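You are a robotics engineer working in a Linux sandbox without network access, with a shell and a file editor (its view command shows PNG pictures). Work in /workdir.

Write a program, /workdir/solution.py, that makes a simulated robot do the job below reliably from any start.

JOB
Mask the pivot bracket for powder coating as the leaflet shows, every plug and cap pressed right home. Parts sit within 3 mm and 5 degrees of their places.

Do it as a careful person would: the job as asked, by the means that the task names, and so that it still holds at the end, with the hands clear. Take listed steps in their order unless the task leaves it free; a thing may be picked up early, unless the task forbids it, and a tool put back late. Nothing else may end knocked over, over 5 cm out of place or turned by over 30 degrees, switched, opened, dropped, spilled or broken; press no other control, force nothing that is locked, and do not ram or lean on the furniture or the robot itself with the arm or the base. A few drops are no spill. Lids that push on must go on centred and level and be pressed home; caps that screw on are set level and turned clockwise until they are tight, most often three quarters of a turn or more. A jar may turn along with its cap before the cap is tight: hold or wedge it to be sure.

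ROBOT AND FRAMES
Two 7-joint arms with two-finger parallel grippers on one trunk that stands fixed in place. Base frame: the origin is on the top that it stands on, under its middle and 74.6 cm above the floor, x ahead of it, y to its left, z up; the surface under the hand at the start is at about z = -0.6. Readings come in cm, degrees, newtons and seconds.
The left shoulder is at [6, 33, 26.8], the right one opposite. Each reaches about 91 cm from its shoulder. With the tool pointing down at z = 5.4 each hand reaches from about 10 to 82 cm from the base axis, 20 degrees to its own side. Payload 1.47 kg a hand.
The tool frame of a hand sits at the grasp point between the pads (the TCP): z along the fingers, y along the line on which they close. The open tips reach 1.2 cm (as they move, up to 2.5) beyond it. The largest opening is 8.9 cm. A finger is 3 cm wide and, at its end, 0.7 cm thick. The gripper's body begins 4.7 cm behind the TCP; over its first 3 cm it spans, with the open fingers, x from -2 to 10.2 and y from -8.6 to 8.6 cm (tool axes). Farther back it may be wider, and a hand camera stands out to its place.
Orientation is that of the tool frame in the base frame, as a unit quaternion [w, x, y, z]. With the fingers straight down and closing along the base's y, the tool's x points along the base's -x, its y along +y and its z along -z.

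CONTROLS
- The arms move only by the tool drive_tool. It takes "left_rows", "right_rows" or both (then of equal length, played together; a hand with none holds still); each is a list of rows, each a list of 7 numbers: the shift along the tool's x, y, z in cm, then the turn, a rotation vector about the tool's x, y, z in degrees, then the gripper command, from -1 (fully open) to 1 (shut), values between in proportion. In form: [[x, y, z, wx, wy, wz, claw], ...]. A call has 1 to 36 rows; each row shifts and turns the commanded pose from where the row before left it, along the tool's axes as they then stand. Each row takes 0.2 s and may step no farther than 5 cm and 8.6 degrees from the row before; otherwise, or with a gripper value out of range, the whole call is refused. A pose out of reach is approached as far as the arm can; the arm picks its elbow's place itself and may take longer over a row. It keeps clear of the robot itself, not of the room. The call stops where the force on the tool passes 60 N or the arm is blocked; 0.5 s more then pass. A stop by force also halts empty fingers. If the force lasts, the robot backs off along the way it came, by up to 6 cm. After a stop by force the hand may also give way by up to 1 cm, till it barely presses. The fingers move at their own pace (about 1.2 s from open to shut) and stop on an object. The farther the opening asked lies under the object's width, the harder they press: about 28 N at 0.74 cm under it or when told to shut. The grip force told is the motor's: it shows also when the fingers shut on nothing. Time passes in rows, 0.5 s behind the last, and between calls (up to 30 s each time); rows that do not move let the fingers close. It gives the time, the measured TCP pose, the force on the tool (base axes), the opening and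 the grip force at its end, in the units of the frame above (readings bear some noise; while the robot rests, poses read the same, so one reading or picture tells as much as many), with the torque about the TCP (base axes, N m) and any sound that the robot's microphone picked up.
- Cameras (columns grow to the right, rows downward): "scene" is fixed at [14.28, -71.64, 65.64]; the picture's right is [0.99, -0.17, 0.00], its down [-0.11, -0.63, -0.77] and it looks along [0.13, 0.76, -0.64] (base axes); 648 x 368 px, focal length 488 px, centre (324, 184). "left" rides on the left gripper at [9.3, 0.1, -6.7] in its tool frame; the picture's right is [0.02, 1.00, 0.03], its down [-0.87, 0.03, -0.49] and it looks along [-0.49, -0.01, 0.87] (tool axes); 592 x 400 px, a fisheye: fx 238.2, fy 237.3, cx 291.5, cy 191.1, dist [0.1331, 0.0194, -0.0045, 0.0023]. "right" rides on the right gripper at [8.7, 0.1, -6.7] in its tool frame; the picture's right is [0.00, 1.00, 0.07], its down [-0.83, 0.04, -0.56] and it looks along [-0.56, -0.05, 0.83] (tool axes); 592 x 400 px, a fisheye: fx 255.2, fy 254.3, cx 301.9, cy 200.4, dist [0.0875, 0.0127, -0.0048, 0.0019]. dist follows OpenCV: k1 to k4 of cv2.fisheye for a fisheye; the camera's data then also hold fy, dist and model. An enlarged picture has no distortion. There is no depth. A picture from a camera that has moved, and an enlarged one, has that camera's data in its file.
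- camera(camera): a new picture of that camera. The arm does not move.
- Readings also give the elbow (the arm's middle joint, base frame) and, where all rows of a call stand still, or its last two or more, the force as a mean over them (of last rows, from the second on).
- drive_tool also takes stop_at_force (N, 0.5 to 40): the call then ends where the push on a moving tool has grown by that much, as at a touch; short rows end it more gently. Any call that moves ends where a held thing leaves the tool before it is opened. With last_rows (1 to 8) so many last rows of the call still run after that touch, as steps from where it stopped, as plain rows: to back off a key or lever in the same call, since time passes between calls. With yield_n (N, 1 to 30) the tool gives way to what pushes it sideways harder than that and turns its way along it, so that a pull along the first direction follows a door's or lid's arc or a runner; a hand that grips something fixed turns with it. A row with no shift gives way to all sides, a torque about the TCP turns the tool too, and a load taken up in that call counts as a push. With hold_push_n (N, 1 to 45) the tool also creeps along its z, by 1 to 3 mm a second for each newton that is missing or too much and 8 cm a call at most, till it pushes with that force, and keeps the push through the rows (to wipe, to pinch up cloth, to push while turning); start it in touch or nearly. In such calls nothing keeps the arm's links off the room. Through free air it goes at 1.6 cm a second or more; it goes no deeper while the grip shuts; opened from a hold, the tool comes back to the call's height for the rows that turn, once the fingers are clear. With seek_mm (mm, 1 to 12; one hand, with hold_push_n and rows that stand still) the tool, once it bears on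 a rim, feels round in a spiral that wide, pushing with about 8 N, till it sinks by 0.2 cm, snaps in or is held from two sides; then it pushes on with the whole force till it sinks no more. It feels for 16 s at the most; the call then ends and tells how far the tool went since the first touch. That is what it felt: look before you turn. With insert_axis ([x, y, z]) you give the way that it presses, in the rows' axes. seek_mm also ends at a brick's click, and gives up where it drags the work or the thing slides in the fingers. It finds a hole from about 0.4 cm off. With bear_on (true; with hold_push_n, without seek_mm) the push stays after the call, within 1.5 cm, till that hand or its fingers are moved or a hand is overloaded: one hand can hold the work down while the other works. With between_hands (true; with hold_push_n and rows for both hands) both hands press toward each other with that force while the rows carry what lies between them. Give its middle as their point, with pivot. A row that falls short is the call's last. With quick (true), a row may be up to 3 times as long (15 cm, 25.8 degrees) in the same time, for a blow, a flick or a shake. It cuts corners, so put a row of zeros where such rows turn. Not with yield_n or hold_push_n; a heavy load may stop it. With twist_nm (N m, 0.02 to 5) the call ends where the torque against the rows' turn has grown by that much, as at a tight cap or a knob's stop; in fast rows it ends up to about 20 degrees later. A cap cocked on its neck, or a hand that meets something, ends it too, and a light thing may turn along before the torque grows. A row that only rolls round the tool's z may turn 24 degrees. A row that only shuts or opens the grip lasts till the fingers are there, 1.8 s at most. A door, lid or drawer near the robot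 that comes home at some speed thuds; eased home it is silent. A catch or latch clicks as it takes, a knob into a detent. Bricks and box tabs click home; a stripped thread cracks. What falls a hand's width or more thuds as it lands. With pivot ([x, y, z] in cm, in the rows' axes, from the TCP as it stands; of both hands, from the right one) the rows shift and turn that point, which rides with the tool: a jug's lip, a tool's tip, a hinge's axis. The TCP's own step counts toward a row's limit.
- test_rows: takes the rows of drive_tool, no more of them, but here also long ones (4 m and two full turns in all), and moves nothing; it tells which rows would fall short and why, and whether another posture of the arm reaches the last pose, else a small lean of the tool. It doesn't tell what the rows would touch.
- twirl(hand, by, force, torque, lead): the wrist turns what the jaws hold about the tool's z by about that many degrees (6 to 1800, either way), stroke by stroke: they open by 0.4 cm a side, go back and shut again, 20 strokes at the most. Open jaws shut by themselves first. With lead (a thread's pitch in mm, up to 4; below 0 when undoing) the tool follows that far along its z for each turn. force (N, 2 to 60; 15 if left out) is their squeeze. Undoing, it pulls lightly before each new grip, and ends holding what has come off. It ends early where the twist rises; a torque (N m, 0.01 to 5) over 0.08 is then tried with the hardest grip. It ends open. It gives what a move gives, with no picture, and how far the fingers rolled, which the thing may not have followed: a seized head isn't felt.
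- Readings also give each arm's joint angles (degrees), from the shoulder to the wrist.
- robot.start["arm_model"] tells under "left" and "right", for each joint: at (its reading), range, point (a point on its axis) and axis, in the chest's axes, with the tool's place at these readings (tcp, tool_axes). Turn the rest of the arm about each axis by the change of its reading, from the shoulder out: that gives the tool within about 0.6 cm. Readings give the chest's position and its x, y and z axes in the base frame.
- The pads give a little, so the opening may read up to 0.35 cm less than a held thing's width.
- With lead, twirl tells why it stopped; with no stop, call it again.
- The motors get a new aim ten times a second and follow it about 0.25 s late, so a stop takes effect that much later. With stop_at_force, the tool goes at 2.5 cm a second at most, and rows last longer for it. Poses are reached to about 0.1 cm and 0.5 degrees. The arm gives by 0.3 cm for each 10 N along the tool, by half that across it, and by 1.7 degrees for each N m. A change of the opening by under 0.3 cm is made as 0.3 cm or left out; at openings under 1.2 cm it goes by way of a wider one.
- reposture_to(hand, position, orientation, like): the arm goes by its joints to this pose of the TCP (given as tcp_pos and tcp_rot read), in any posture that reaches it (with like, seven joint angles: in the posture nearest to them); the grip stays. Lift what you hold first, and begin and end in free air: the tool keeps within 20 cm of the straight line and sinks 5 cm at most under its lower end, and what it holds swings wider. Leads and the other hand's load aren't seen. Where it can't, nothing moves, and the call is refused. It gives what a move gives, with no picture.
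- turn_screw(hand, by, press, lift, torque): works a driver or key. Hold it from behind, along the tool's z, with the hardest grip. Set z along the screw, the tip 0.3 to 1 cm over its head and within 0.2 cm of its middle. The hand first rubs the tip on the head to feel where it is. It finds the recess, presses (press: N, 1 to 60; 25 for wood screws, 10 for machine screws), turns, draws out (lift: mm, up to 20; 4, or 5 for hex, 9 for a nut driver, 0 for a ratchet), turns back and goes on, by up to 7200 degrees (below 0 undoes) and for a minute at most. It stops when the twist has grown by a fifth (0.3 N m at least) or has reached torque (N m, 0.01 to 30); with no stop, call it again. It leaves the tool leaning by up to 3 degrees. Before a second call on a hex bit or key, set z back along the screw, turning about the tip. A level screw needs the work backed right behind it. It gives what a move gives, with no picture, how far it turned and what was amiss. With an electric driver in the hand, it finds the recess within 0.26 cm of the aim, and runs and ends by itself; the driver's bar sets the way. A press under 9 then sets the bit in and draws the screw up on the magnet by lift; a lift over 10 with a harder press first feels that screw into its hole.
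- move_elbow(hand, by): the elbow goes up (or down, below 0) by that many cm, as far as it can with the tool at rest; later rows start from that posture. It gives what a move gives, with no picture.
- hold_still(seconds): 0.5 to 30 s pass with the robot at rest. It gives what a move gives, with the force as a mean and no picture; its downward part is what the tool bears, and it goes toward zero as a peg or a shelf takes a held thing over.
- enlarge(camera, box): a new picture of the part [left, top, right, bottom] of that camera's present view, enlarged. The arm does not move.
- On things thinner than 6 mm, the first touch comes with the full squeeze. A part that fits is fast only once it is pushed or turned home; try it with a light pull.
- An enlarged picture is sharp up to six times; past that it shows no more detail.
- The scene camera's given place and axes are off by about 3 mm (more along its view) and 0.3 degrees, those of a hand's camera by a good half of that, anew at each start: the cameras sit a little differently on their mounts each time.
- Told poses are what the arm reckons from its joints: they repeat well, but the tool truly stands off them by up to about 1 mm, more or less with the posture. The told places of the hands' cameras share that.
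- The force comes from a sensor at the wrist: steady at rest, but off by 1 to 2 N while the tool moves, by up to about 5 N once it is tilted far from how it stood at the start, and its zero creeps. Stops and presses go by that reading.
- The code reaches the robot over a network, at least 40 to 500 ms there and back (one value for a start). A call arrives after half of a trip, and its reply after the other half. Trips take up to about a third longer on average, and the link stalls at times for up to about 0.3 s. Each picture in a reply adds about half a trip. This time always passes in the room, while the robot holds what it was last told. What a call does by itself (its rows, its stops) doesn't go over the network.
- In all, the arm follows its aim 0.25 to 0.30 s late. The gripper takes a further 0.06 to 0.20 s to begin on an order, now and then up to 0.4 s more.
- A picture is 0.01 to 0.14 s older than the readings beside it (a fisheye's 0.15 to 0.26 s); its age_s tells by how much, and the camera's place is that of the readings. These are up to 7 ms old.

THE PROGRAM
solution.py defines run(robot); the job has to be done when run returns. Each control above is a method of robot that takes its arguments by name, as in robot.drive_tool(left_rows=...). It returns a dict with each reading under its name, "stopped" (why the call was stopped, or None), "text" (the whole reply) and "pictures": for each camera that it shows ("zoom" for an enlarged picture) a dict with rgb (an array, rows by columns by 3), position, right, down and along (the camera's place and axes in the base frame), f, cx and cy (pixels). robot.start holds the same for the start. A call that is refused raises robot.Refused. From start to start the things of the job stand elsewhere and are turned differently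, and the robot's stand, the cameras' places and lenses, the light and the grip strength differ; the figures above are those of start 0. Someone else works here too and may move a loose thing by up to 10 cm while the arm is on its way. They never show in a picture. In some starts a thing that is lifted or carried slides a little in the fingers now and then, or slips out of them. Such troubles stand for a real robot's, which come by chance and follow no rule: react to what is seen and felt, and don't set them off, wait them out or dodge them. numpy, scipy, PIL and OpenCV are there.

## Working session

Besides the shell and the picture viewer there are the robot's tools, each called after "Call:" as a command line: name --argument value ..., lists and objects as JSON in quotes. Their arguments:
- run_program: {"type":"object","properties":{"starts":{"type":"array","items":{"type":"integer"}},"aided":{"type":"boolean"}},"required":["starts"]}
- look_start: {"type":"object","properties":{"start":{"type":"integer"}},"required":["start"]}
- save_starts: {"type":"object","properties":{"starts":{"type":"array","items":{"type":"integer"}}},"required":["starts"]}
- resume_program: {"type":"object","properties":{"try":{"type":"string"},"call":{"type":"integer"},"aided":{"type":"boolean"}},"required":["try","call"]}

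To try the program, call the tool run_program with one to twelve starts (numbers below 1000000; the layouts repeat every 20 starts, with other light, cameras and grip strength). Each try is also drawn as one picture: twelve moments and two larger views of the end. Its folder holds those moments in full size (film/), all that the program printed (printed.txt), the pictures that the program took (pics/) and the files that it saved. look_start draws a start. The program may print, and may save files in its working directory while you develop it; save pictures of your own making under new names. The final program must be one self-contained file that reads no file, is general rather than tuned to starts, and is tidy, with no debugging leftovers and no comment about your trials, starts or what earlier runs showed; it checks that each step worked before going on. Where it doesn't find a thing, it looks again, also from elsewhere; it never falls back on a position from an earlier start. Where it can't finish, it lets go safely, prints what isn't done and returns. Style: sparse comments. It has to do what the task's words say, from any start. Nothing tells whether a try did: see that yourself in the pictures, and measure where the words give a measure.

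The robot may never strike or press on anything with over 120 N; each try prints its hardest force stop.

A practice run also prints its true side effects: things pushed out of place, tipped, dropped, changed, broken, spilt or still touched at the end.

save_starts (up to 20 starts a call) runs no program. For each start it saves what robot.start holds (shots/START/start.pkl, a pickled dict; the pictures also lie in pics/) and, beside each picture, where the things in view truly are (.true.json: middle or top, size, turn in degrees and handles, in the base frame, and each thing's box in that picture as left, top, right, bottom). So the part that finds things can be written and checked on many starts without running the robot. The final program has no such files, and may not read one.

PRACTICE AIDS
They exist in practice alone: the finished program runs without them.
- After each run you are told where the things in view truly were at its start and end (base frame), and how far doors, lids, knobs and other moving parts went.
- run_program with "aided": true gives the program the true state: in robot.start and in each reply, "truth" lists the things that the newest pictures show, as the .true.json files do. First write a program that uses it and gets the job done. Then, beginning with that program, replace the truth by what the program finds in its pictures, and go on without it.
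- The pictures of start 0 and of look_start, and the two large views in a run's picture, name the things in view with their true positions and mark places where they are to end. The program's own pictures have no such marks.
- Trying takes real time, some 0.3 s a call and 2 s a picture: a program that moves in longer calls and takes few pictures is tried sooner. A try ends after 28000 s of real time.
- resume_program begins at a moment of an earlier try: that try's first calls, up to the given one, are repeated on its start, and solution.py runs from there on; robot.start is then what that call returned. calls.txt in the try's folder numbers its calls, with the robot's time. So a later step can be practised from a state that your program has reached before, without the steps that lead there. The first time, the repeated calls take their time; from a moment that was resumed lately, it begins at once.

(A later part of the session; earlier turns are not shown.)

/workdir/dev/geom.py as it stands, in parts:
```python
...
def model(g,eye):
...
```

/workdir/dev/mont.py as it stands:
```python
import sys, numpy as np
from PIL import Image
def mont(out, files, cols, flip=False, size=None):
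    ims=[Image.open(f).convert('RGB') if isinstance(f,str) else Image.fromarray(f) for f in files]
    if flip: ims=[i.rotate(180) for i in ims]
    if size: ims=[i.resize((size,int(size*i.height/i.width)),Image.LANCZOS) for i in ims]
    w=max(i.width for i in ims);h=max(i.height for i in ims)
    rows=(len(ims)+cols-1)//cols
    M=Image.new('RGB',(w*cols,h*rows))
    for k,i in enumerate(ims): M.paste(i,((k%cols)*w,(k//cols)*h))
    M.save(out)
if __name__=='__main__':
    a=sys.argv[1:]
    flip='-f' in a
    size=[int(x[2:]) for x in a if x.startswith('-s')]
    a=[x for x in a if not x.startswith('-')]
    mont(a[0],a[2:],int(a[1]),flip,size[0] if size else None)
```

```bash
mkdir -p /workdir/src && cd /workdir/src && cat > a_base.py <<'EOF'
"""Masks the pivot bracket: finds every plug and cap, sets it on its seat and presses it home.

Lengths are in cm, angles in degrees, forces in newtons. A hand's pose is its TCP, the heading of
its camera side (yaw) and its lean (tilt; above zero with the camera side up).
"""
import cv2
import numpy as np
from scipy import ndimage
from scipy.spatial.transform import Rotation

X, Y, Z = np.eye(3)
TIP = 2.48
PAD = 1.6
WIDE_OPEN = 8.9


def unit(v):
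    v = np.asarray(v, float)
    return v / (np.linalg.norm(v, axis=-1, keepdims=True) + 1e-12)


def turn(vector):
    return Rotation.from_rotvec(np.radians(vector)).as_matrix()


def heading(v):
    return float(np.degrees(np.arctan2(v[1], v[0])))


def level(yaw):
    return np.array([np.cos(np.radians(yaw)), np.sin(np.radians(yaw)), 0.0])


def wrap(angle):
    return (angle + 180) % 360 - 180


def between(a, b):
    return float(np.degrees(np.arccos(np.clip(unit(a) @ unit(b), -1, 1))))


def tool_axes(yaw, tilt):
    return turn(Z * yaw) @ turn(-Y * tilt) @ np.diag([1.0, -1.0, -1.0])


def crosses_box(points, eye, low, high):
    """Whether the line of sight from each point to the eye passes through a box."""
    way = eye - points
    way = np.where(np.abs(way) < 1e-9, 1e-9, way)
    a, b = (np.array(low) - points) / way, (np.array(high) - points) / way
    return np.maximum(np.minimum(a, b).max(-1), 0) < np.minimum(np.maximum(a, b).min(-1), 1)


class View:
    """A picture of a hand camera, with the hand's pose and opening when it was taken."""

    def __init__(self, picture, tcp, tool, opening, mount):
        self.rgb = picture.get('rgb')
        self.told_eye = np.array(picture['position'], float)
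        self.told_axes = np.array([picture['right'], picture['down'], picture['along']], float).T
        self.focal = np.array([picture['f'], picture.get('fy', picture['f'])], float)
        self.centre = np.array([picture['cx'], picture['cy']], float)
        self.dist = picture['dist'] if picture.get('model') == 'fisheye' else None
        self.tcp, self.tool, self.opening = tcp, tool, opening
        self.correct(mount)

    def correct(self, mount):
        self.eye = self.told_eye + self.told_axes @ mount[:3]
        self.axes = self.told_axes @ turn(mount[3:])

    def project(self, points):
        q = (np.asarray(points, float) - self.eye) @ self.axes
        if self.dist is None:
            gain = 1 / np.maximum(q[..., 2], 1e-3)
        else:
            r = np.hypot(q[..., 0], q[..., 1]) + 1e-9
            t = np.arctan2(r, q[..., 2])
            gain = t * np.polyval([*self.dist[::-1], 1], t * t) / r
        return self.centre + self.focal * q[..., :2] * gain[..., None]

    def ray(self, pixel):
        return unit(self.axes @ np.append((np.asarray(pixel) - self.centre) / self.focal, 1))

    def at_height(self, pixel, z):
        ray = self.ray(pixel)
        return self.eye + ray * (z - self.eye[2]) / min(ray[2], -1e-3)

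    def pixels_per_cm(self, point):
        return self.focal[0] / max((point - self.eye) @ self.axes[:, 2], 1.0)

    def shows(self, points, margin=0.25):
        """Whether points lie inside the picture and aren't hidden by the hand itself."""
        points = np.asarray(points, float)
        uv = self.project(points)
        seen = ((uv > 3) & (uv < np.array(self.rgb.shape[1::-1]) - 4)).all(-1)
        local, eye = (points - self.tcp) @ self.tool, (self.eye - self.tcp) @ self.tool
        gap, side = self.opening / 2 - margin, PAD + margin
        tip = TIP - 1.3 * (self.opening / WIDE_OPEN) ** 2 + margin
        for low, high in (([-side, gap, -5], [side, gap + 1.4 + 2 * margin, tip]),
                          ([-side, -gap - 1.4 - 2 * margin, -5], [side, -gap, tip]),
                          ([-side, gap, -9], [side, gap + 5, tip - 4]),
                          ([-side, -gap - 5, -9], [side, -gap, tip - 4]),
                          ([-3, -5.5, -30], [3.2, 5.5, -4.3])):
            seen &= ~crosses_box(local, eye, low, high)
        return seen


class Blocked(Exception):
    """A move through free air was stopped or fell short."""


class Arm:
    def __init__(self, robot, side):
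        self.robot, self.side = robot, side
        self.sign = 1 if side == 'left' else -1
        self.model = {k: np.array(v) for k, v in robot.start['arm_model'][side].items()}
        self.chest = np.array(robot.start['chest position'])
        self.shoulder = self.chest + self.model['point'][0]
        self.claw = -1.0
        self.mount = np.zeros(6)
        self.read(robot.start)
        self.aim, self.aim_axes = self.tcp.copy(), self.axes.copy()
        lens = robot.start['pictures'][side]
        lens = dict(lens, position=(lens['position'] - self.tcp) @ self.axes,
                    **{k: lens[k] @ self.axes for k in ('right', 'down', 'along')})
        self.lens = View(lens, np.zeros(3), np.eye(3), WIDE_OPEN, self.mount)
        guess = self.bearing(self.tcp) + self.sign * self.joints[6]
        self.yaw, self.tilt = guess + wrap(heading(self.axes[:, 0]) - guess), 0.0

    def read(self, reply):
        w, x, y, z = reply[self.side + '_tcp_rot']
        self.axes = Rotation.from_quat([x, y, z, w]).as_matrix()
        self.tcp = np.array(reply[self.side + '_tcp_pos'], float)
        self.force = np.array(reply.get(self.side + '_mean force', reply[self.side + '_ft_force']), float)
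        self.joints = np.array(reply[self.side + '_joint angles'], float)
        self.opening = reply[self.side + '_gripper_width']
        self.squeeze = reply[self.side + '_grasp_force']
        self.reply = reply

    def bearing(self, point):
        return heading(point - self.shoulder)

    def unwound(self, point, yaw):
        """The same heading, counted so that the wrist needn't pass its end stop."""
        return self.bearing(point) + wrap(yaw - self.bearing(point))

    def chain(self, joints):
        """Points on the joints' axes, those axes, and the tool's pose at these joint angles."""
        m = self.model
        steps = turn(m['axis'] * (joints - m['at'])[:, None])
        rot, shift, points, axes = np.eye(3), self.chest.copy(), [], []
        for step, point, axis in zip(steps, m['point'], m['axis']):
            points.append(rot @ point + shift)
            axes.append(rot @ axis)
            shift = shift + rot @ (point - step @ point)
            rot = rot @ step
        return np.array(points), np.array(axes), rot @ m['tcp'] + shift, rot @ m['tool_axes'].T

    def posture(self, tcp, yaw, tilt):
        """Joint angles with the elbow up for a pose, and how far they stay from their ends."""
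        joints = np.array([-self.sign * self.bearing(tcp), 0, 0, 125, 0, 55,
                           self.sign * (yaw - self.bearing(tcp))], float)
        low, high = self.model['range'].T
        for k in range(30):
            points, axes, at, rot = self.chain(joints)
            goal = tool_axes(yaw, tilt * min(1, k / 15))
            error = np.r_[tcp - at, 20 * Rotation.from_matrix(goal @ rot.T).as_rotvec()]
            jac = np.c_[np.cross(axes, at - points), 20 * axes].T
            inverse = jac.T @ np.linalg.inv(jac @ jac.T + np.eye(6))
            wish = np.clip(joints, low + 25, high - 25) - joints
            wish[2] -= 0.3 * joints[2]
            step = np.degrees(inverse @ error) + (np.eye(7) - inverse @ jac) @ wish * 0.5 * (k < 26)
            joints += step / max(1, np.abs(step).max() / 20)
        slack = np.minimum(joints - low, high - joints).min()
        return joints, slack if np.linalg.norm(error) < 0.3 else -90

    def drive(self, rows, **options):
        """Plays rows and tells why the call was stopped, if it was."""
        rows = [[float(v) for v in row] + [self.claw] for row in rows]
        self.read(self.robot.drive_tool(**{self.side + '_rows': rows}, **options))
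        return self.reply['stopped']

    def resync(self):
        self.aim, self.aim_axes = self.tcp.copy(), self.axes.copy()
        self.yaw += wrap(heading(np.cross(Z, self.axes[:, 1])) - self.yaw)
        self.tilt = float(np.degrees(np.arcsin(self.axes[2, 0])))

    def follow(self, poses, step=4.5, **options):
        """Goes through (tcp, yaw, tilt) poses; tells why it was stopped, if it was."""
        rows = []
        for tcp, yaw, tilt in poses:
            start, change = np.r_[self.aim, self.yaw, self.tilt], np.r_[tcp - self.aim, yaw - self.yaw, tilt - self.tilt]
            count = int(np.ceil(max(np.linalg.norm(change[:3]) / step, np.linalg.norm(change[3:]) / 7.5) - 1e-6))
            skew = np.degrees(Rotation.from_matrix(tool_axes(*start[3:]).T @ self.aim_axes).as_rotvec())
            count += int(np.linalg.norm(skew))
            for k in range(1, count + 1):
                pose = start + change * k / count
                axes = tool_axes(*pose[3:]) @ turn(skew * (1 - k / count))
                twist = np.degrees(Rotation.from_matrix(self.aim_axes.T @ axes).as_rotvec())
                rows.append(np.r_[(pose[:3] - self.aim) @ self.aim_axes, twist])
                self.aim, self.aim_axes = pose[:3], axes
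            self.yaw, self.tilt = yaw, tilt
        for k in range(0, len(rows), 36):
            stopped = self.drive(rows[k:k + 36], **options)
            if stopped:
                self.resync()
                return stopped
        return None

    def move(self, *poses, step=4.5):
        """A move that ends in free air."""
        for _ in range(3):
            stopped = self.follow(poses, step)
            miss = np.linalg.norm(self.tcp - self.aim)
            skew = np.degrees(Rotation.from_matrix(self.axes.T @ self.aim_axes).magnitude())
            if not stopped and miss < 0.17 and skew < 0.8:
                return
            self.resync()
            if stopped or miss > 2.5 or skew > 8:
                break
            poses = poses[-1:]
        if stopped or miss > 0.5 or skew > 2:
            raise Blocked(stopped or 'out of reach')

    def shift(self, by, step=4.5):
        self.move((self.aim + by, self.yaw, self.tilt), step=step)

    def travel(self, tcp, yaw, tilt, over):
        """Rises to a height, crosses over and comes down on a pose."""
        tcp, yaw = np.asarray(tcp, float), self.unwound(tcp, yaw)
        start, end = np.append(self.aim[:2], max(self.aim[2], over)), np.append(tcp[:2], max(tcp[2], over))
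        poses = [(start, self.yaw, self.tilt)]
        middle = (start + end) / 2 - self.shoulder * [1, 1, 0]
        reach = min(28, *(np.linalg.norm((p - self.shoulder)[:2]) for p in (start, end)))
        if np.linalg.norm(middle[:2]) < reach:
            middle[:2] = unit(middle[:2]) * reach
            poses.append((middle + self.shoulder * [1, 1, 0], (self.yaw + yaw) / 2, (self.tilt + tilt) / 2))
        self.move(*poses, (end, yaw, tilt), (tcp, yaw, tilt))

    def set_opening(self, width):
        self.claw = float(np.clip(1 - 2 * width / WIDE_OPEN, -1, 1))

    def grip(self, width):
        self.set_opening(width)
        self.drive(np.zeros((2, 6)))

    def snapshot(self):
        picture = self.robot.camera(camera=self.side)['pictures'][self.side]
        return View(picture, self.tcp, self.axes, self.opening, self.mount)

    def zoom(self, point, radius):
        """An enlarged picture of what lies within a radius of a point."""
        local = (point - self.tcp) @ self.axes
        size = np.array(self.lens.rgb.shape[1::-1])
        half = max(self.lens.focal[0] * np.arctan(radius / np.linalg.norm(local - self.lens.eye)), 30)
        middle = np.clip(self.lens.project(local), 20, size - 20)
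        box = np.r_[np.maximum(middle - half, 0), np.minimum(middle + half, size)]
        picture = self.robot.enlarge(camera=self.side, box=[int(v) for v in box])['pictures']['zoom']
        return View(picture, self.tcp, self.axes, self.opening, self.mount)

    def tcp_for_eye(self, eye, yaw, tilt):
        return np.asarray(eye, float) - tool_axes(yaw, tilt) @ self.lens.eye


EOF
cd /workdir && cat > dev/kin.py <<'EOF'
import pickle,time
exec(open('/workdir/src/a_base.py').read())
class R: start=pickle.load(open('/workdir/shots/3/start.pkl','rb'))
np.set_printoptions(suppress=True,linewidth=200,precision=0)
a=Arm(R,'right');l=Arm(R,'left')
print(a.yaw,l.yaw)
print(a.chain(np.array([7.8, 2.7, -10.9, 155.4, 1.0, 22.2, -124.3]))[2]*100)
t=time.time();print(a.posture(np.array([40,-35,2.3]),120,0),l.posture(np.array([40,35,2.3]),-120,0),time.time()-t)
for tilt,z in ((0,2),(0,14),(25,22),(25,32),(55,2),(55,14)):
  print('tilt',tilt,z)
  for r in (14,18,22,26,30,35,40,50,60):
    print(r,np.array([a.posture(np.array([6+r,-33,z]),y,tilt)[1] for y in range(0,181,15)]))
for y in (0,30,60,90,120,150): print(y,a.posture(np.array([6+35,-33,2]),y,55)[0])
for y in (-20,0,15): print(y,l.posture(np.array([36,y,7]),-180,-38),l.posture(np.array([31,y,7]),-195,-35))
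EOF
python3 dev/kin.py
```

```text
180.0 180.11459163542042
[ 4002. -3501.   225.]
(array([  -3.,    2.,   -0.,  156.,    0.,   22., -123.]), np.float64(25.34953820534892)) (array([  -3.,    2.,   -0.,  156.,    0.,   22., -123.]), np.float64(25.35764787918376)) 0.014751911163330078
tilt 0 2
14 [-16. -16. -16. -16. -16. -16. -16. -16. -16. -16. -16. -15. -15.]
18 [-6. -6. -6. -6. -6. -6. -6. -6. -6. -6. -6. -6. -5.]
22 [2. 2. 2. 2. 2. 2. 2. 2. 2. 2. 2. 2. 3.]
26 [10. 10. 10. 10. 10. 10. 10. 10. 10. 10. 10. 10.  4.]
30 [17. 17. 17. 17. 17. 17. 17. 17. 17. 17. 17. 11. -4.]
35 [27. 27. 27. 27. 27. 27. 27. 27. 27. 27. 25. 11. -3.]
40 [37. 37. 37. 37. 37. 37. 37. 37. 37. 37. 25. 14.  3.]
50 [59. 59. 59. 59. 59. 59. 59. 59. 55. 40. 25. 17. 10.]
60 [78. 78. 78. 78. 78. 78. 78. 70. 55. 40. 25. 17. 10.]
tilt 0 14
14 [0. 0. 0. 0. 0. 0. 0. 0. 0. 0. 0. 1. 2.]
18 [5. 5. 5. 5. 5. 5. 5. 5. 5. 5. 5. 5. 6.]
22 [10. 10. 10. 10. 10. 10. 10. 10. 10. 10. 10. 10. 11.]
26 [16. 16. 16. 16. 16. 16. 16. 16. 16. 16. 16. 17. 12.]
30 [23. 23. 23. 23. 23. 23. 23. 23. 23. 23. 23. 16.  8.]
35 [32. 32. 32. 32. 32. 32. 32. 32. 32. 32. 25. 13.  1.]
40 [42. 42. 42. 42. 42. 42. 42. 42. 42. 40. 25. 10. -4.]
50 [63. 63. 63. 63. 63. 63. 63. 63. 55. 40. 25. 11. -2.]
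60 [88. 88. 88. 88. 88. 88. 85. 70. 55. 40. 25. 14.  4.]
tilt 25 22
14 [-6. -1.  5.  7.  9. 13. 16. 19. 21. 24. 21. 18. 16.]
18 [ 2.  3.  5.  7. 11. 15. 19. 23. 26. 26. 19. 15. 13.]
22 [ 3.  4.  6. 10. 14. 19. 23. 27. 31. 26. 18. 13.  8.]
26 [ 7.  7. 10. 14. 18. 23. 28. 33. 36. 26. 17. 10.  3.]
30 [11. 12. 15. 19. 24. 29. 34. 39. 37. 26. 16.  7. -2.]
35 [18. 19. 22. 26. 31. 37. 42. 48. 37. 26. 16.  5. -5.]
40 [26. 27. 30. 34. 40. 45. 51. 49. 38. 27. 16.  6. -4.]
50 [44. 45. 49. 53. 59. 65. 63. 52. 41. 30. 19. 10.  1.]
60 [ 66.  67.  70.  75.  82.  80.  68.  57.  46.  35. -90. -90. -90.]
tilt 25 32
14 [18. 20. 23. 25. 28. 30. 33. 36. 39. 30. 22. 20. 19.]
18 [21. 22. 23. 26. 29. 32. 36. 39. 42. 29. 21. 18. 16.]
22 [22. 23. 24. 27. 31. 35. 39. 43. 41. 29. 20. 15. 11.]
26 [24. 25. 27. 30. 34. 38. 43. 48. 41. 29. 19. 12.  5.]
30 [27. 28. 30. 34. 38. 43. 48. 53. 41. 29. 19.  9. -0.]
35 [33. 33. 36. 40. 44. 50. 55. 54. 41. 30. 18.  7. -5.]
40 [39. 40. 43. 47. 52. 58. 64. 54. 42. 31. 19.  7. -5.]
50 [55. 56. 59. 64. 70. 77. 69. 57. 45. 34. 22. 11.  0.]
60 [ 76.  77.  81.  86.  90.  81.  69.  54. -90. -90. -90. -90. -90.]
tilt 55 2
14 [-56. -52. -10.  -3.  -2.  -1.  -0.   0.   0.   0.  -0.  -1.  -3.]
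18 [-53. -16.  -7.  -0.  -1.   0.   2.   3.   3.   3.   2.   1.  -1.]
22 [-39. -12.  -6.   1.   8.   3.   5.   6.   6.   6.   5.   4.   1.]
26 [-26.  -6.  -1.   6.   4.   6.   8.   9.   9.   9.   8.   6.   4.]
30 [-13.  -0.   1.   4.   7.  10.  11.  12.  12.  11.  10.   8.   5.]
35 [ 1. -0.  4.  8. 11. 14. 16. 16. 16. 15. 13. 10.  7.]
40 [12. 17.  6. 11. 16. 19. 20. 20. 19. 17. 15. 11.  7.]
50 [ 30.  34.  34.  18.  26.  29.  30.  29.  27.  23.  18. -90. -90.]
60 [ 45.  51.  53.  37.  39.  42.  42.  42. -90. -90. -90. -90. -90.]
tilt 55 14
14 [-117.  -14.  -11.   -6.    0.    7.   14.   17.   12.    8.    4.   -0.   -4.]
18 [-146.  -31.  -18.   -8.    2.   10.   18.   18.   13.    8.    4.   -1.   -5.]
22 [-90. -90. -90.  -6.   5.  15.  23.  19.  14.   9.   5.  -0.  -5.]
26 [-22.  -9. -16.  -1.  10.  20.  25.  20.  16.  11.   7.   2.  -3.]
30 [-13. -13.  -4.   6.  16.  26.  26.  22.  18.  13.   9.   4.  -1.]
35 [-4. -3.  6. 16. 24. 32. 28. 24. 20. 16. 12.  7.  2.]
40 [ 5.  8. 21. 25. 33. 34. 31. 28. 24. 19. 15. 10.  5.]
50 [ 24.  24.  37.  42.  42.  41.  39.  36.  32.  26.  21. -90. -90.]
60 [ 44.  46.  44.  49.  50.  50.  49.  47. -90. -90. -90. -90. -90.]
0 [  0.  50.   0. 169.  -0. -94.   0.]
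30 [ -13.    8.   -5.  164.  126.   50. -171.]
60 [ -26.   15.   -2.  151.   84.   56. -164.]
90 [ -29.   24.    3.  135.   53.   65. -159.]
120 [ -27.   33.    7.  118.   29.   77. -159.]
150 [ -24.   41.   15.  105.    8.   87. -162.]
-20 (array([ 77.,  33.,  -9., 105., -52.,  40., -69.]), np.float64(75.64879325035734)) (array([ 81.,  27., -11., 115., -56.,  29., -76.]), np.float64(65.8307282185988))
0 (array([ 58.,   7.,  -2., 143., -80.,  31., -53.]), np.float64(38.09112326480383)) (array([ 56.,   1.,  -0., 150., -88.,  22., -57.]), np.float64(30.866411106660394))
15 (array([  23.,  -10.,   10.,  162., -106.,   19.,  -45.]), np.float64(18.652229922765827)) (array([ -20.,  -33.,   62.,  182.,  -33.,  -21., -115.]), np.float64(-1.3024966366326964))
```

```bash
cd /workdir && cat > dev/exp.py <<'EOF'
import pickle,time
def test(a,poses):
    rows=[];p,R,y0,t0=a.aim,a.aim_axes,a.yaw,a.tilt
    for tcp,yaw,tilt in poses:
        n=int(max(abs(yaw-y0),abs(tilt-t0))/30)+1;p0=p
        for k in range(1,n+1):
            q=p0+(np.array(tcp)-p0)*k/n;A=tool_axes(y0+(yaw-y0)*k/n,t0+(tilt-t0)*k/n)
            rows.append([float(v) for v in np.r_[(q-p)@R,np.degrees(Rotation.from_matrix(R.T@A).as_rotvec()),.5]]);p,R=q,A
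        y0,t0=yaw,tilt
    t=a.robot.test_rows(**{a.side+'_rows':rows})['text']
    return t
def run(robot):
    F=open('out.txt','w')
    def P(*a): print(*a,file=F,flush=True)
    A={h:Arm(robot,h) for h in ('left','right')}
    msgs={}
    def code(t):
        if t.startswith('every'): return '.'
        k=t.split(': ')[2].split(';')[0][:60]
        msgs.setdefault(k,(chr(97+len(msgs)),t));return msgs[k][0]
    for idle,act in (('left','right'),('right','left')):
        i,a=A[idle],A[act]
        for b in (40,80,120):
            t0=time.time()
            i.travel(i.shoulder*[1,1,0]+35*level(i.sign*b)+[0,0,36],i.sign*(b-90),0,36)
            if b==40: a.travel([30,a.sign*8,30],a.sign*-90,0,34)
            P(idle,'park',b,i.joints,a.joints,'wall',time.time()-t0,i.reply['clock'])
            robot.camera(camera='scene')
            for r,bb in ((13,0),(13,-30),(15,30),(17,0)):
                p=i.shoulder*[1,1,0]+r*level(i.sign*bb)
                P('  ',r,bb,''.join(code(test(a,[(p+[0,0,16],a.bearing(p)+y,0),(p+[0,0,2],a.bearing(p)+y,0)])) for y in range(-150,151,30)))
        if act=='right':
            for r in (22,28,35,42,50,60,72):
                p=a.shoulder*[1,1,0]+r*level(45)
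                P('tilt55',r,''.join(code(test(a,[(p+[0,0,16],45+y,55),(p+[0,0,2],45+y,55)])) for y in range(-150,151,20)))
            for r in (14,17,20,22,24):
                p=a.shoulder*[1,1,0]+r*level(10)
                P('tilt0',r,''.join(code(test(a,[(p+[0,0,16],10+y,0),(p+[0,0,2],10+y,0)])) for y in range(-150,151,60)))
    for v in msgs.values(): P(v)
    a=A['left']
    for p,y,t in (([35,5,8],50,55),([35,5,8],-44,55),([35,5,8],-134,55),([28,-20,8],-70,55),([28,0,12],180,-38),([28,15,12],180,-38),([28,10,12],-160,0)):
        p=np.array(p)+[0,0,8]
        try: a.travel(p,y,t,22)
        except Blocked as e: P(e)
        P(p,y,t,a.joints,a.posture(p,a.yaw,t)[0].round(),(a.tcp-p).round(2),a.reply['clock'])
    q=Rotation.from_matrix(a.aim_axes).as_quat()
    r=robot.reposture_to(hand='left',position=[28,10,24],orientation=[q[3],*q[:3]],like=[float(v) for v in a.posture(np.array([28,10,24]),a.yaw,0)[0]])
    P(r['text'][:300])
EOF
cat src/a_base.py dev/exp.py > solution.py
```

```text
(no output)
```

Call:
run_program --starts '[3]' --aided true

```text
start 3: the program ran to its end; ended at 95 s after 429 calls; force stops 0; side effects: none; picture: runs/006_start3/film.png
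truly, at the start (base frame, cm): medium masking plug middle [40.3, 29.9, 2.1], turned -18.0 degrees; medium masking plug middle [41.1, 24.5, 2.1], turned 53.0 degrees; large masking plug middle [39.4, 35.3, 2.1], turned -121.0 degrees; small masking plug middle [34.0, 34.5, 2.1], turned 45.0 degrees; small masking plug middle [34.8, 29.0, 2.1], turned -150.0 degrees; small masking plug middle [35.7, 23.6, 2.1], turned 113.0 degrees; small masking plug middle [22.2, 41.0, 0.6], turned 110.0 degrees; small masking plug middle [29.4, 28.2, 2.1], turned 40.0 degrees; thin masking cap middle [24.4, -20.4, 2.3], turned -122.0 degrees; thin masking cap middle [20.1, -28.7, 3.0], turned 52.0 degrees; thin masking cap middle [17.4, -20.9, 3.0], turned -88.0 degrees; thin masking cap middle [16.3, -24.3, 3.0], turned 35.0 degrees; wide masking cap middle [22.7, -17.4, 3.3], turned 46.0 degrees; wide masking cap middle [17.0, -15.3, 3.3], turned 0.0 degrees; leaflet middle [58.8, -11.7, 13.1], turned -91.0 degrees; plug board middle [34.8, 29.0, 0.7], turned -81.0 degrees
truly, at the end (base frame, cm): medium masking plug middle [40.3, 29.9, 2.1], turned -18.0 degrees; medium masking plug middle [41.1, 24.5, 2.1], turned 53.0 degrees; large masking plug middle [39.4, 35.3, 2.1], turned -121.0 degrees; small masking plug middle [34.0, 34.5, 2.1], turned 45.0 degrees; small masking plug middle [34.8, 29.0, 2.1], turned -150.0 degrees; small masking plug middle [35.7, 23.6, 2.1], turned 113.0 degrees; small masking plug middle [22.2, 41.0, 0.6], turned 110.0 degrees; small masking plug middle [29.4, 28.2, 2.1], turned 40.0 degrees; thin masking cap middle [24.4, -20.4, 2.3], turned -122.0 degrees; thin masking cap middle [20.1, -28.7, 3.0], turned 52.0 degrees; thin masking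 cap middle [17.4, -20.9, 3.0], turned -88.0 degrees; thin masking cap middle [16.3, -24.3, 3.0], turned 35.0 degrees; wide masking cap middle [22.7, -17.4, 3.3], turned 46.0 degrees; wide masking cap middle [17.0, -15.3, 3.3], turned 0.0 degrees; plug board middle [34.8, 29.0, 0.7], turned -81.0 degrees; peg board middle [19.5, -21.0, 1.2], turned -96.0 degrees
```

```bash
cd /workdir; cat runs/006_start3/out.txt; ls runs/006_start3/pics | grep scene.png; python3 dev/mont.py dev/a.png 3 $(ls runs/006_start3/pics/*scene.png | tail -6)
```

```text
left park 40 [ -2.5 -28.6 -28.  118.4 -12.8  87.4 -77. ] [ 24.9 -27.3  17.2 129.9   8.1  76.5 -51.5] wall 6.421668291091919 7.0
   13 0 a.bbbaaaaaa
   13 -30 aaaaaaaaaaa
   15 30 cccccaacaaa
   17 0 ........aa.
left park 80 [-21.9 -35.9 -40.3 117.7 -22.4  91.3 -66.8] [ 24.9 -27.3  17.2 129.9   8.1  76.5 -51.5] wall 1.5538654327392578 16.8
   13 0 aaaaaaaaaaa
   13 -30 aaaaaaaaaaa
   15 30 accccaaaaaa
   17 0 ........aaa
left park 120 [-45.  -46.7 -47.  116.7 -32.3  97.8 -56.3] [ 24.9 -27.3  17.2 129.9   8.1  76.5 -51.5] wall 1.090381145477295 22.8
   13 0 aaaaaaaaaaa
   13 -30 aaaaaaaaaaa
   15 30 aaaaaaaaaaa
   17 0 a...aaa.aaa
tilt55 22 ......dbbbb.....
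tilt55 28 ......edeb......
tilt55 35 ................
tilt55 42 ................
tilt55 50 ................
tilt55 60 cc............cc
tilt55 72 cccc........cccc
tilt0 14 bbddbb
tilt0 17 fddddd
tilt0 20 ......
tilt0 22 ......
tilt0 24 ......
right park 40 [  1.  -29.8 -30.  118.8 -14.4  87.7 -75. ] [ 10.6 -30.3  28.2 129.6  14.1  78.  -57.4] wall 6.470706224441528 42.8
   13 0 aaaaaabbb.a
   13 -30 aaaaaaaaaaa
   15 30 aaacaaccccc
   17 0 .aa........
right park 80 [-18.8 -37.4 -42.  117.6 -23.8  92.  -65.4] [ 10.6 -30.3  28.2 129.6  14.1  78.  -57.4] wall 1.5607988834381104 55.7
   13 0 aaaaaaaaa.a
   13 -30 aaaaaaaaaaa
   15 30 aaaaaacccca
   17 0 aaa........
right park 120 [-42.9 -48.2 -47.6 116.5 -33.5  98.7 -54.7] [ 10.6 -30.3  28.2 129.6  14.1  78.  -57.4] wall 1.0364983081817627 61.4
   13 0 aaaaaaaaaaa
   13 -30 aaaaaaaaaaa
   15 30 aaaaaaaaaaa
   17 0 aaa.aaa...a
('a', 'right hand would fall short: row 6, 7 (row 6: the arm would meet the other arm; short by 2.7 cm and 10.0 degrees; no clear posture reaches the last pose from here)')
('b', "right hand would fall short: row 5 (row 5: the arm would meet the robot's body; short by 6.4 cm and 0.0 degrees; no clear posture reaches the last pose from here; it does with the tool turned by [3.0, 15.0, 0.0] degrees about the base axes)")
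('c', 'right hand would fall short: row 6, 7 (row 6: the arm is stretched; short by 4.4 cm and 14.0 degrees; no clear posture reaches the last pose from here)')
('d', 'right hand would fall short: row 3, 4 (row 3: joint 2, 4 at its end (1 is at the shoulder); short by 6.1 cm and 29.0 degrees; another posture of the arm reaches the last pose)')
('e', 'right hand would fall short: row 3, 4 (row 3: joint 4 at its end (1 is at the shoulder); short by 3.7 cm and 22.0 degrees; another posture of the arm reaches the last pose)')
('f', 'right hand would fall short: row 9 (row 9: joint 4, 7 at its end (1 is at the shoulder); short by 8.1 cm and 0.0 degrees; another posture of the arm reaches the last pose)')
[35  5 16] 50 55 [-38.6 -49.   98.9 127.5  -4.4  62.9 108.4] [ 65.  12.   4. 124. -47.  83. 143.] [-0.05  0.06 -0.04] 71.2
[35  5 16] -44 55 [ -75.6   74.8   96.9  167.6 -134.7   48.    75.7] [ 44.  -5.  -0. 176.   0. -46.  -0.] [-0.11 -0.03 -0.05] 75.7
[35  5 16] -134 55 [-57.6  98.   94.6 127.8 -43.6  74.6 -67.7] [  22.   10.   -4.  127.   49.   80. -141.] [-0.06  0.02 -0.09] 79.6
[ 28 -20  16] -70 55 [ -16.6   64.4   84.8  132.5 -133.4   39.2   80. ] [ 54.  17.  12. 143.  -2. -34.  -3.] [-0.12  0.02 -0.01] 82.8
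[28  0 20] 180 -38 [-28.8  52.2 117.3 144.3 -80.   93.3 -57.7] [ 64. -19.   8. 148. -47.  48. -77.] [-0.07  0.09  0.  ] 88.0
[28 15 20] 180 -38 [-58.8  82.3 138.5 168.8 -76.8 105.  -71.3] [  49.  -60.   12.  175.  -30.   46. -106.] [-0.08  0.06 -0.02] 89.9
[28 10 20] -160 0 [-49.4  77.3 121.3 142.2 -57.2  98.2 -61.2] [  46.  -28.   -0.  148.    0.   60. -114.] [-0.12  0.01  0.  ] 92.1
clock: 95.4
left_tcp_pos: [28.04, 10.02, 24.03]
left_tcp_rot: [0.001, -0.175, 0.985, -0.001]
left_ft_force: [0.0, 0.1, -0.2]
left_ft_torque: [-0.02, 0.02, 0.0]
left_gripper_width: 8.88
left_grasp_force: 0.0
left_joint angles: [46.0, -30.7, 0.2, 143.2, 0.1, 67.3, -113.8]
left_elbow: [-1.19, 40.5, 54.
000_scene.png
004_scene.png
051_scene.png
098_scene.png
292_scene.png
339_scene.png
386_scene.png
```

View /workdir/dev/a.png

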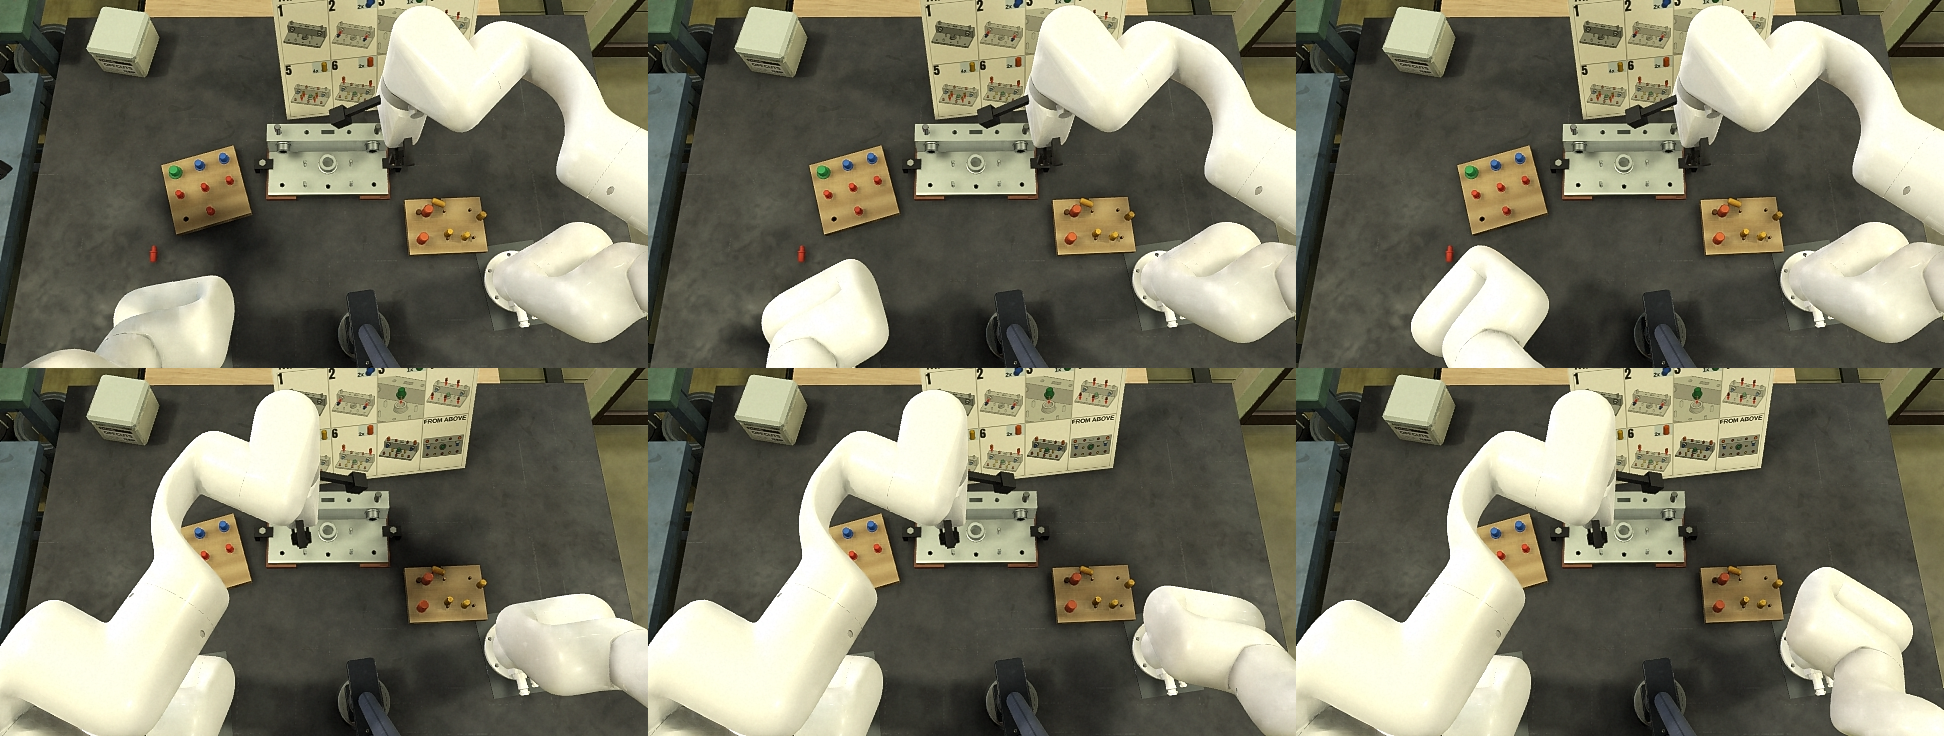

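```bash
cd /workdir/src && cat > b_scene.py <<'EOF'
class Frame:
    """The place of something that stands level."""

    def __init__(self, origin, yaw, scale=1.0):
        self.origin, self.yaw, self.scale = np.array(origin, float), yaw, scale
        self.axes = turn(Z * yaw)

    def world(self, points):
        return self.origin + self.scale * np.asarray(points, float) @ self.axes.T

    def local(self, points):
        return (np.asarray(points, float) - self.origin) @ self.axes / self.scale


def sample(image, pixels):
    """The image's values at pixel places of any shape."""
    places = np.moveaxis(pixels[..., ::-1], -1, 0)
    if image.ndim == 2:
        return ndimage.map_coordinates(image, places, order=1, mode='nearest')
    return np.stack([sample(image[..., k], pixels) for k in range(image.shape[2])], -1)


def lightness(view, blur=1.0):
    return np.log(cv2.GaussianBlur(view.rgb.astype(np.float32).mean(2), (0, 0), blur) + 15)


def line(a, b, count):
    """Points along a line and its direction at each."""
    a, b = np.array(a, float), np.array(b, float)
    return a + (b - a) * (np.arange(count)[:, None] + 0.5) / count, np.tile(unit(b - a), (count, 1))


def circle(centre, radius, count, u=X, v=Y):
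    t = np.arange(count)[:, None] * 2 * np.pi / count
    return centre + radius * (np.cos(t) * u + np.sin(t) * v), np.cos(t) * v - np.sin(t) * u


def outline(corners, spacing):
    return [line(a, b, int(np.linalg.norm(np.subtract(a, b)) / spacing) + 1) for a, b in zip(corners, corners[1:])]


def joined(curves):
    return np.vstack([c[0] for c in curves]), np.vstack([c[1] for c in curves])


def match_outline(views, images, curves, ranges, steps, cap):
    """The frame at which curves are best seen, bright on their left and dark on their right.

    ranges and steps are those of x, y, z and yaw. Gives the frame and its score, 1 at best.
    """
    points, along = joined(curves)
    left = unit(np.cross(Z, along))
    usable = [hand_mask(v) for v in views]

    def scores(poses, reach):
        c, s = np.cos(np.radians(poses[:, 3:])), np.sin(np.radians(poses[:, 3:]))
        total, count = np.zeros((2, len(poses), len(points)))
        sides = [np.stack([c * p[:, 0] - s * p[:, 1], s * p[:, 0] + c * p[:, 1], 0 * c + p[:, 2]], -1) + poses[:, None, :3]
                 for p in (points + reach * left, points - reach * left)]
        for view, image, mask in zip(views, images, usable):
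            cells = [tuple(np.moveaxis(np.clip(np.rint(view.project(p)[..., ::-1]).astype(int), 0, np.array(mask.shape) - 1), -1, 0))
                     for p in sides]
            seen = mask[cells[0]] & mask[cells[1]]
            total += seen * np.clip((image[cells[0]] - image[cells[1]]) / cap, -1, 1)
            count += seen
        return (total / np.maximum(count, 1)).mean(1)

    def grid(axes):
        return np.stack(np.meshgrid(*axes), -1).reshape(-1, 4)

    steps = np.array(steps, float)
    poses = grid([np.arange(a, b + 1e-6, s) for (a, b), s in zip(ranges, steps)])
    free = np.array([b > a for a, b in ranges])
    for keep in (40, 16, 6, 3, 1):
        score = np.concatenate([scores(chunk, max(0.8 * steps[0], 0.25)) for chunk in np.array_split(poses, len(poses) // 2000 + 1)])
        best = poses[np.argsort(-score)[:keep]]
        steps /= 2
        poses = np.unique((best[:, None] + grid([[-1, 0, 1]] * 4) * steps * free).reshape(-1, 4).round(4), axis=0)
    return Frame(best[0, :3], best[0, 3]), score.max()


def hand_mask(view):
    """Which pixels show the room rather than the hand or the lens's rim."""
    t, a = np.meshgrid(np.linspace(0, 1.08, 150), np.linspace(0, 2 * np.pi, 720))
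    points = view.eye + 40 * np.stack([np.sin(t) * np.cos(a), np.sin(t) * np.sin(a), np.cos(t)], -1) @ view.axes.T
    u, v = np.rint(view.project(points[view.shows(points)])).astype(int).T
    mask = np.zeros(view.rgb.shape[:2], np.uint8)
    mask[v, u] = 1
    size = int(view.focal[0] / 100) * 2 + 1
    mask = cv2.morphologyEx(mask, cv2.MORPH_CLOSE, np.ones((size, size), np.uint8))
    mask[[0, -1]] = mask[:, [0, -1]] = 0
    return mask > 0


# The bracket's frame: on the plate under the middle boss, x toward the wall.
PLATE_OVER_TABLE = 2.4
BRACKET_HOLES = [(-4.6, 10, 0), (-5, 0, 0), (-4.6, -10, 0), (5.2, 4.5, 6), (5.2, -4.5, 6)]
BRACKET_STUDS = [(0, 5, 0), (0, -5, 0), (-4.8, 5, 0), (-4.8, -5, 0)]
BRACKET_PINS = [(5.2, 10.5, 6), (5.2, -10.5, 6)]
BRACKET_PORTS = [(1.6, 9.6, 3.8), (1.6, -9.6, 3.8)]
BRACKET_BORE = (0, 0, 1.8)


def bracket_outline(spacing, round_holes):
    return (outline([(-1.5, 13, 0), (-6.8, 13, 0), (-6.8, -13, 0), (-1.5, -13, 0)], spacing)
            + outline([(3.2, -13, 6), (7.2, -13, 6), (7.2, 13, 6), (3.2, 13, 6)], spacing)
            + outline([(4.7, -1.4, 6), (4.7, 1.4, 6), (5.7, 1.4, 6), (5.7, -1.4, 6), (4.7, -1.4, 6)], spacing / 2)
            + [circle(hole, 0.5, round_holes, Y, X) for hole in BRACKET_HOLES])


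def bracket_edges(eye):
    """The bracket's edges that are seen from an eye in its frame."""
    curves = bracket_outline(0.5, 20) + [line((3.2, -13, 6), (3.2, 13, 6), 50), circle(BRACKET_BORE, 1.2, 30)]
    curves += [circle(port, 0.75, 24, Y, Z) for port in BRACKET_PORTS]
    for feet, axis, radius, length in ((BRACKET_STUDS, Z, 0.4, 1.8), (BRACKET_PINS, Z, 0.7, 2.4), (BRACKET_PORTS, X, 1.4, 1.1)):
        for foot in feet:
            side = radius * unit(np.cross(axis, foot - eye))
            curves += [line(foot + k * side + 0.2 * axis, foot + k * side + length * axis, 6) for k in (1, -1)]
    points, along = joined(curves)
    seen = ~crosses_box(points, eye, (3.25, -12.95, 0), (7.15, 12.95, 5.95))
    return points[seen], along[seen]


def image_normals(view, points, along):
    pixels = view.project(points)
    return pixels, unit(view.project(points + 0.01 * along) - pixels)[:, ::-1] * [1, -1]


def profiles(image, pixels, normals, reach):
    """The image's slope across each edge point, every half pixel, and those offsets."""
    offsets = np.arange(-np.ceil(reach) - 1, np.ceil(reach) + 1.1, 0.5)
    places = pixels[:, None] + offsets[:, None] * normals[:, None]
    aside = normals[:, None, ::-1] * [1, -1]
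    values = sum(sample(image, places + k * aside) for k in (-1.5, 0, 1.5)) / 3
    return 2 * np.gradient(values, axis=1), offsets


def strongest(slopes, offsets):
    """The offset and strength of the best peak in each profile, near ones preferred."""
    middle = slopes[:, 1:-1]
    peaks = middle * (middle >= slopes[:, :-2]) * (middle > slopes[:, 2:])
    k = (peaks * np.exp(-(offsets[1:-1] / offsets[-1]) ** 2)).argmax(1)
    rows = np.arange(len(k))
    a, b, c = slopes[rows, k], slopes[rows, k + 1], slopes[rows, k + 2]
    return offsets[k + 1] + 0.25 * np.clip((a - c) / (a - 2 * b + c - 1e-9), -1, 1), np.maximum(peaks[rows, k], 0)


def robust_step(residuals, x, priors, reach, floor):
    """One step of a fit. All but the last so many residuals are pixels and may be outliers."""
    base = residuals(x)
    jac = np.array([(residuals(x + 1e-3 * e) - base) / 1e-3 for e in np.eye(len(x))]).T
    step, weights, edges = np.zeros(len(x)), np.ones(len(base)), len(base) - priors
    for scale in np.geomspace(max(reach, floor), max(floor, reach / 6), 12):
        weights[:edges] = 1 / (1 + ((base + jac @ step)[:edges] / scale) ** 2)
        step = -np.linalg.solve(jac.T @ (jac * weights[:, None]) + 1e-6 * np.eye(len(x)), jac.T @ (weights * base))
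    return x + step


def fit_bracket(views, frame, mount=None, reaches=(0.6, 0.4, 0.25, 0.15, 0.1, 0.1, 0.07)):
    """Fits the bracket's edges; with a mount, also its size and how the camera sits on the hand.

    Gives the frame, the mount and the least share of edges that agree in any view.
    """
    images = [lightness(v) for v in views]
    x = np.r_[frame.origin, frame.yaw]
    if mount is not None:
        x = np.r_[x, 100 * (frame.scale - 1), mount, np.zeros(6 * len(views))]
    spread = np.r_[1.0, [0.17] * 6, ([0.03] * 3 + [0.05] * 3) * len(views)][:len(x) - 4]

    def place(x):
        if mount is None:
            return Frame(x[:3], x[3], frame.scale)
        for view, slack in zip(views, x[11:].reshape(-1, 6)):
            view.correct(x[5:11] + slack)
        return Frame(x[:3], x[3], 1 + x[4] / 100)

    def misses(x):
        at = place(x)
        return [((v.project(at.world(p)) - q) * n).sum(1) for v, (p, q, n, _) in zip(views, found)]

    for reach in reaches:
        at, found = place(x), []
        for view, image in zip(views, images):
            points, along = bracket_edges(at.local(view.eye))
            seen = view.shows(at.world(points))
            pixels, normals = image_normals(view, at.world(points[seen]), along[seen] @ at.axes.T)
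            span = max(2, reach * view.pixels_per_cm(at.origin))
            offset, strength = strongest(*(lambda s, o: (np.abs(s), o))(*profiles(image, pixels, normals, span)))
            found.append((points[seen], pixels + offset[:, None] * normals, normals, np.clip(strength / 0.04 - 0.2, 0, 1)))
        x = robust_step(lambda x: np.concatenate([m * f[3] for m, f in zip(misses(x), found)] + [x[4:] / spread]),
                        x, len(spread), span, 0.4)
    agree = min(np.sum((np.abs(m) < 1) & (f[3] > 0)) / max(len(m), 60) for m, f in zip(misses(x), found))
    return place(x), x[5:11], agree


def search_bracket(views):
    return match_outline(views, [lightness(v) for v in views], bracket_outline(1.3, 4),
                         [(22, 50), (-26, 22), (1.5, 2.5), (-40, 40)], [1, 1, 1, 5], 0.4)


EOF
cd /workdir && cat > dev/lib.py <<'EOF'
import pickle,time,json,glob,sys
sys.path.insert(0,'/workdir/dev')
for _f in sorted(glob.glob('/workdir/src/*.py')): exec(compile(open(_f).read(),_f,'exec'))
from mont import mont
np.set_printoptions(suppress=True,linewidth=200,precision=2)
def start_views(i):
    s=pickle.load(open(f'/workdir/shots/{i}/start.pkl','rb'))
    class R: start=s
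    o=[]
    for h in ('left','right'):
        a=Arm(R,h);o.append(View(s['pictures'][h],a.tcp,a.axes,8.88,a.mount))
    return o
def truth(i):
    T={}
    for c in ['scene','left','right']:
        for t in json.load(open(f'/workdir/shots/{i}/pics/000_{c}.true.json'))['things']: T[(t['name'],tuple(t['centre']))]=t
    return list(T.values())
def dots(im,uv,col=(255,0,255),r=12):
    for q in np.reshape(uv,(-1,2)):
        if np.abs(q).max()<3000: cv2.circle(im,tuple((q*16).round().astype(int)),r,col,-1,cv2.LINE_AA,4)
    return im
EOF
cat > dev/t1.py <<'EOF'
from lib import *
ims=[]
for i in range(20):
    V=start_views(i);t=time.time()
    f,s=search_bracket(V)
    tb=[t['foot_top_z'][0] for t in truth(i) if 'board' in t['name']][0]
    print(i,f.origin,round(f.yaw,1),round(s,2),round(f.origin[2]-tb,2),round(time.time()-t,1))
EOF
cd dev && python3 t1.py
```

```text
0 [36.06  1.5   2.12] 3.4 0.99 2.72 1.7
1 [ 40.5  -12.31   2.75] 5.0 0.98 2.85 1.7
2 [36.06 -1.62  2.  ] -0.9 0.98 2.4 1.7
3 [36.31  1.94  2.19] -7.5 0.99 2.39 1.7
4 [ 36.   -11.06   2.62] 2.2 0.97 2.72 1.7
5 [36.   -8.81  2.19] -8.8 0.99 2.49 1.7
6 [37.12 -5.44  1.81] -10.3 0.99 2.61 1.7
7 [41.   -7.69  1.81] 9.7 0.99 2.51 1.6
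8 [36.44 -0.62  2.19] 14.7 0.99 2.29 1.7
9 [33.19 -7.38  2.06] 30.0 0.96 2.66 1.7
10 [36.62 -3.75  2.  ] -9.1 0.99 2.3 1.7
11 [28.88  2.44  2.56] 0.3 0.99 2.56 1.7
12 [38.44 -5.    2.06] 9.1 0.91 2.96 1.8
13 [35.   -9.31  1.81] 34.7 0.98 2.71 1.7
14 [38.38 -7.75  2.31] 5.9 0.91 2.41 1.6
15 [ 38.31 -10.81   2.06] 14.7 0.99 2.76 1.6
16 [36.38  5.44  2.06] 0.3 0.98 2.36 1.7
17 [35.56 -6.38  1.44] 4.7 0.96 2.24 1.8
18 [31.   -3.44  2.44] 2.2 0.99 2.84 1.7
19 [37.94 -7.25  2.  ] -2.8 0.92 2.6 1.7
```

```bash
cd /workdir && python3 - <<'EOF'
s=open('src/a_base.py').read()
s=s.replace("""    def tcp_for_eye(self, eye, yaw, tilt):
        return np.asarray(eye, float) - tool_axes(yaw, tilt) @ self.lens.eye
""","""    def viewpoint(self, point, yaw, tilt, distance):
        \"\"\"The pose that shows a point clear of the fingers; at a tilt of 25 from straight above.\"\"\"
        sight = turn(-25 * Y) @ Z
        return point - tool_axes(yaw, tilt) @ (self.lens.eye + distance * sight), yaw, tilt

    def unwind(self):
        \"\"\"Brings the elbow back up where it has drifted aside.\"\"\"
        wanted = self.posture(self.aim, self.yaw, self.tilt)[0]
        if np.abs(wanted - self.joints).max() > 35:
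            x, y, z, w = Rotation.from_matrix(self.aim_axes).as_quat().tolist()
            try:
                self.read(self.robot.reposture_to(hand=self.side, position=self.aim.tolist(),
                                                  orientation=[w, x, y, z], like=wanted.tolist()))
            except self.robot.Refused:
                self.read(self.robot.move_elbow(hand=self.side, by=20))
            self.resync()
""")
open('src/a_base.py','w').write(s)
s=open('src/b_scene.py').read()
s=s.replace("[(22, 50), (-26, 22), (1.5, 2.5), (-40, 40)]","[(20, 52), (-28, 24), (1.5, 2.5), (-50, 50)]")
open('src/b_scene.py','w').write(s)
EOF
cat > dev/exp.py <<'EOF'
import pickle,time
def run(robot):
    F=open('out.txt','w');log=[]
    def P(*a): print(*a,file=F,flush=True)
    def keep(tag,a,v,**k):
        log.append(dict(v.__dict__,tag=tag,hand=a.side,**k));return v
    A=[Arm(robot,h) for h in ('left','right')]
    T={}
    def note(r):
        for t in r['truth']: T[(t['name'],tuple(t['centre']))]=t
    note(robot.start)
    def home(a): a.travel(*a.viewpoint(np.array([32,a.sign*35,0]),-a.sign*100,20,42),32);a.unwind()
    V=[]
    for a in A:
        home(a);V.append(keep('fish',a,a.snapshot()));note(a.reply)
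        for x in (17,45): keep('tile',a,a.zoom(np.array([x,a.sign*36,0]),17))
    for a in A:
        a.travel(*a.viewpoint(np.array([32,a.sign*10,0]),-a.sign*110,20,42),32);V.append(keep('fish',a,a.snapshot()))
        for x in (17,45): keep('tile',a,a.zoom(np.array([x,a.sign*12,0]),17))
        if a.side=='left': f,s=search_bracket(V);P(f.origin,f.yaw,s)
        W=[]
        for yaw,tilt in ((20,30),(90,10),(160,-25),(160,5)):
            a.travel(*a.viewpoint(f.world([0,0,3]),f.yaw-a.sign*yaw,tilt,27),20)
            W.append(keep('br',a,a.zoom(f.world([0,0,3]),14)));P(a.joints);note(a.reply)
        g,m,ag=fit_bracket(W,f,a.mount);P('fit',g.origin.round(2),round(g.yaw,2),round(g.scale,4),m.round(2),ag);a.mount=m
        home(a)
    for a,word in zip(A,('plug','cap')):
        parts=[t for t in T.values() if t['name'].endswith(word)]
        seen=set()
        for t in parts:
            key=(t['name'],t['tilt']>0)
            if key in seen and not (word=='cap' and (t['tilt']>0 or 'thin' in t['name'])): continue
            seen.add(key);c=np.array(t['centre'])
            near=np.linalg.norm((c-a.shoulder)[:2])<22
            yaw=a.bearing(c)-a.sign*(40 if near else 100)
            try:
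                a.travel(*a.viewpoint(c,yaw,0 if near else 25,25),15)
                keep('wide',a,a.zoom(c,11),t=t);keep('top',a,a.zoom(c,3),t=t)
                a.travel(c+[0,0,8],yaw,-15 if near else 0,10)
                keep('near',a,a.zoom(c,3),t=t,truth=a.reply['truth']);note(a.reply)
                a.shift(Z*8)
            except Blocked as e: P('blocked',c,e,a.joints);home(a)
        home(a)
    pickle.dump((log,list(T.values()),[a.mount for a in A]),open('log.pkl','wb'))
EOF
cat src/*.py dev/exp.py > solution.py
```

```text
(no output)
```

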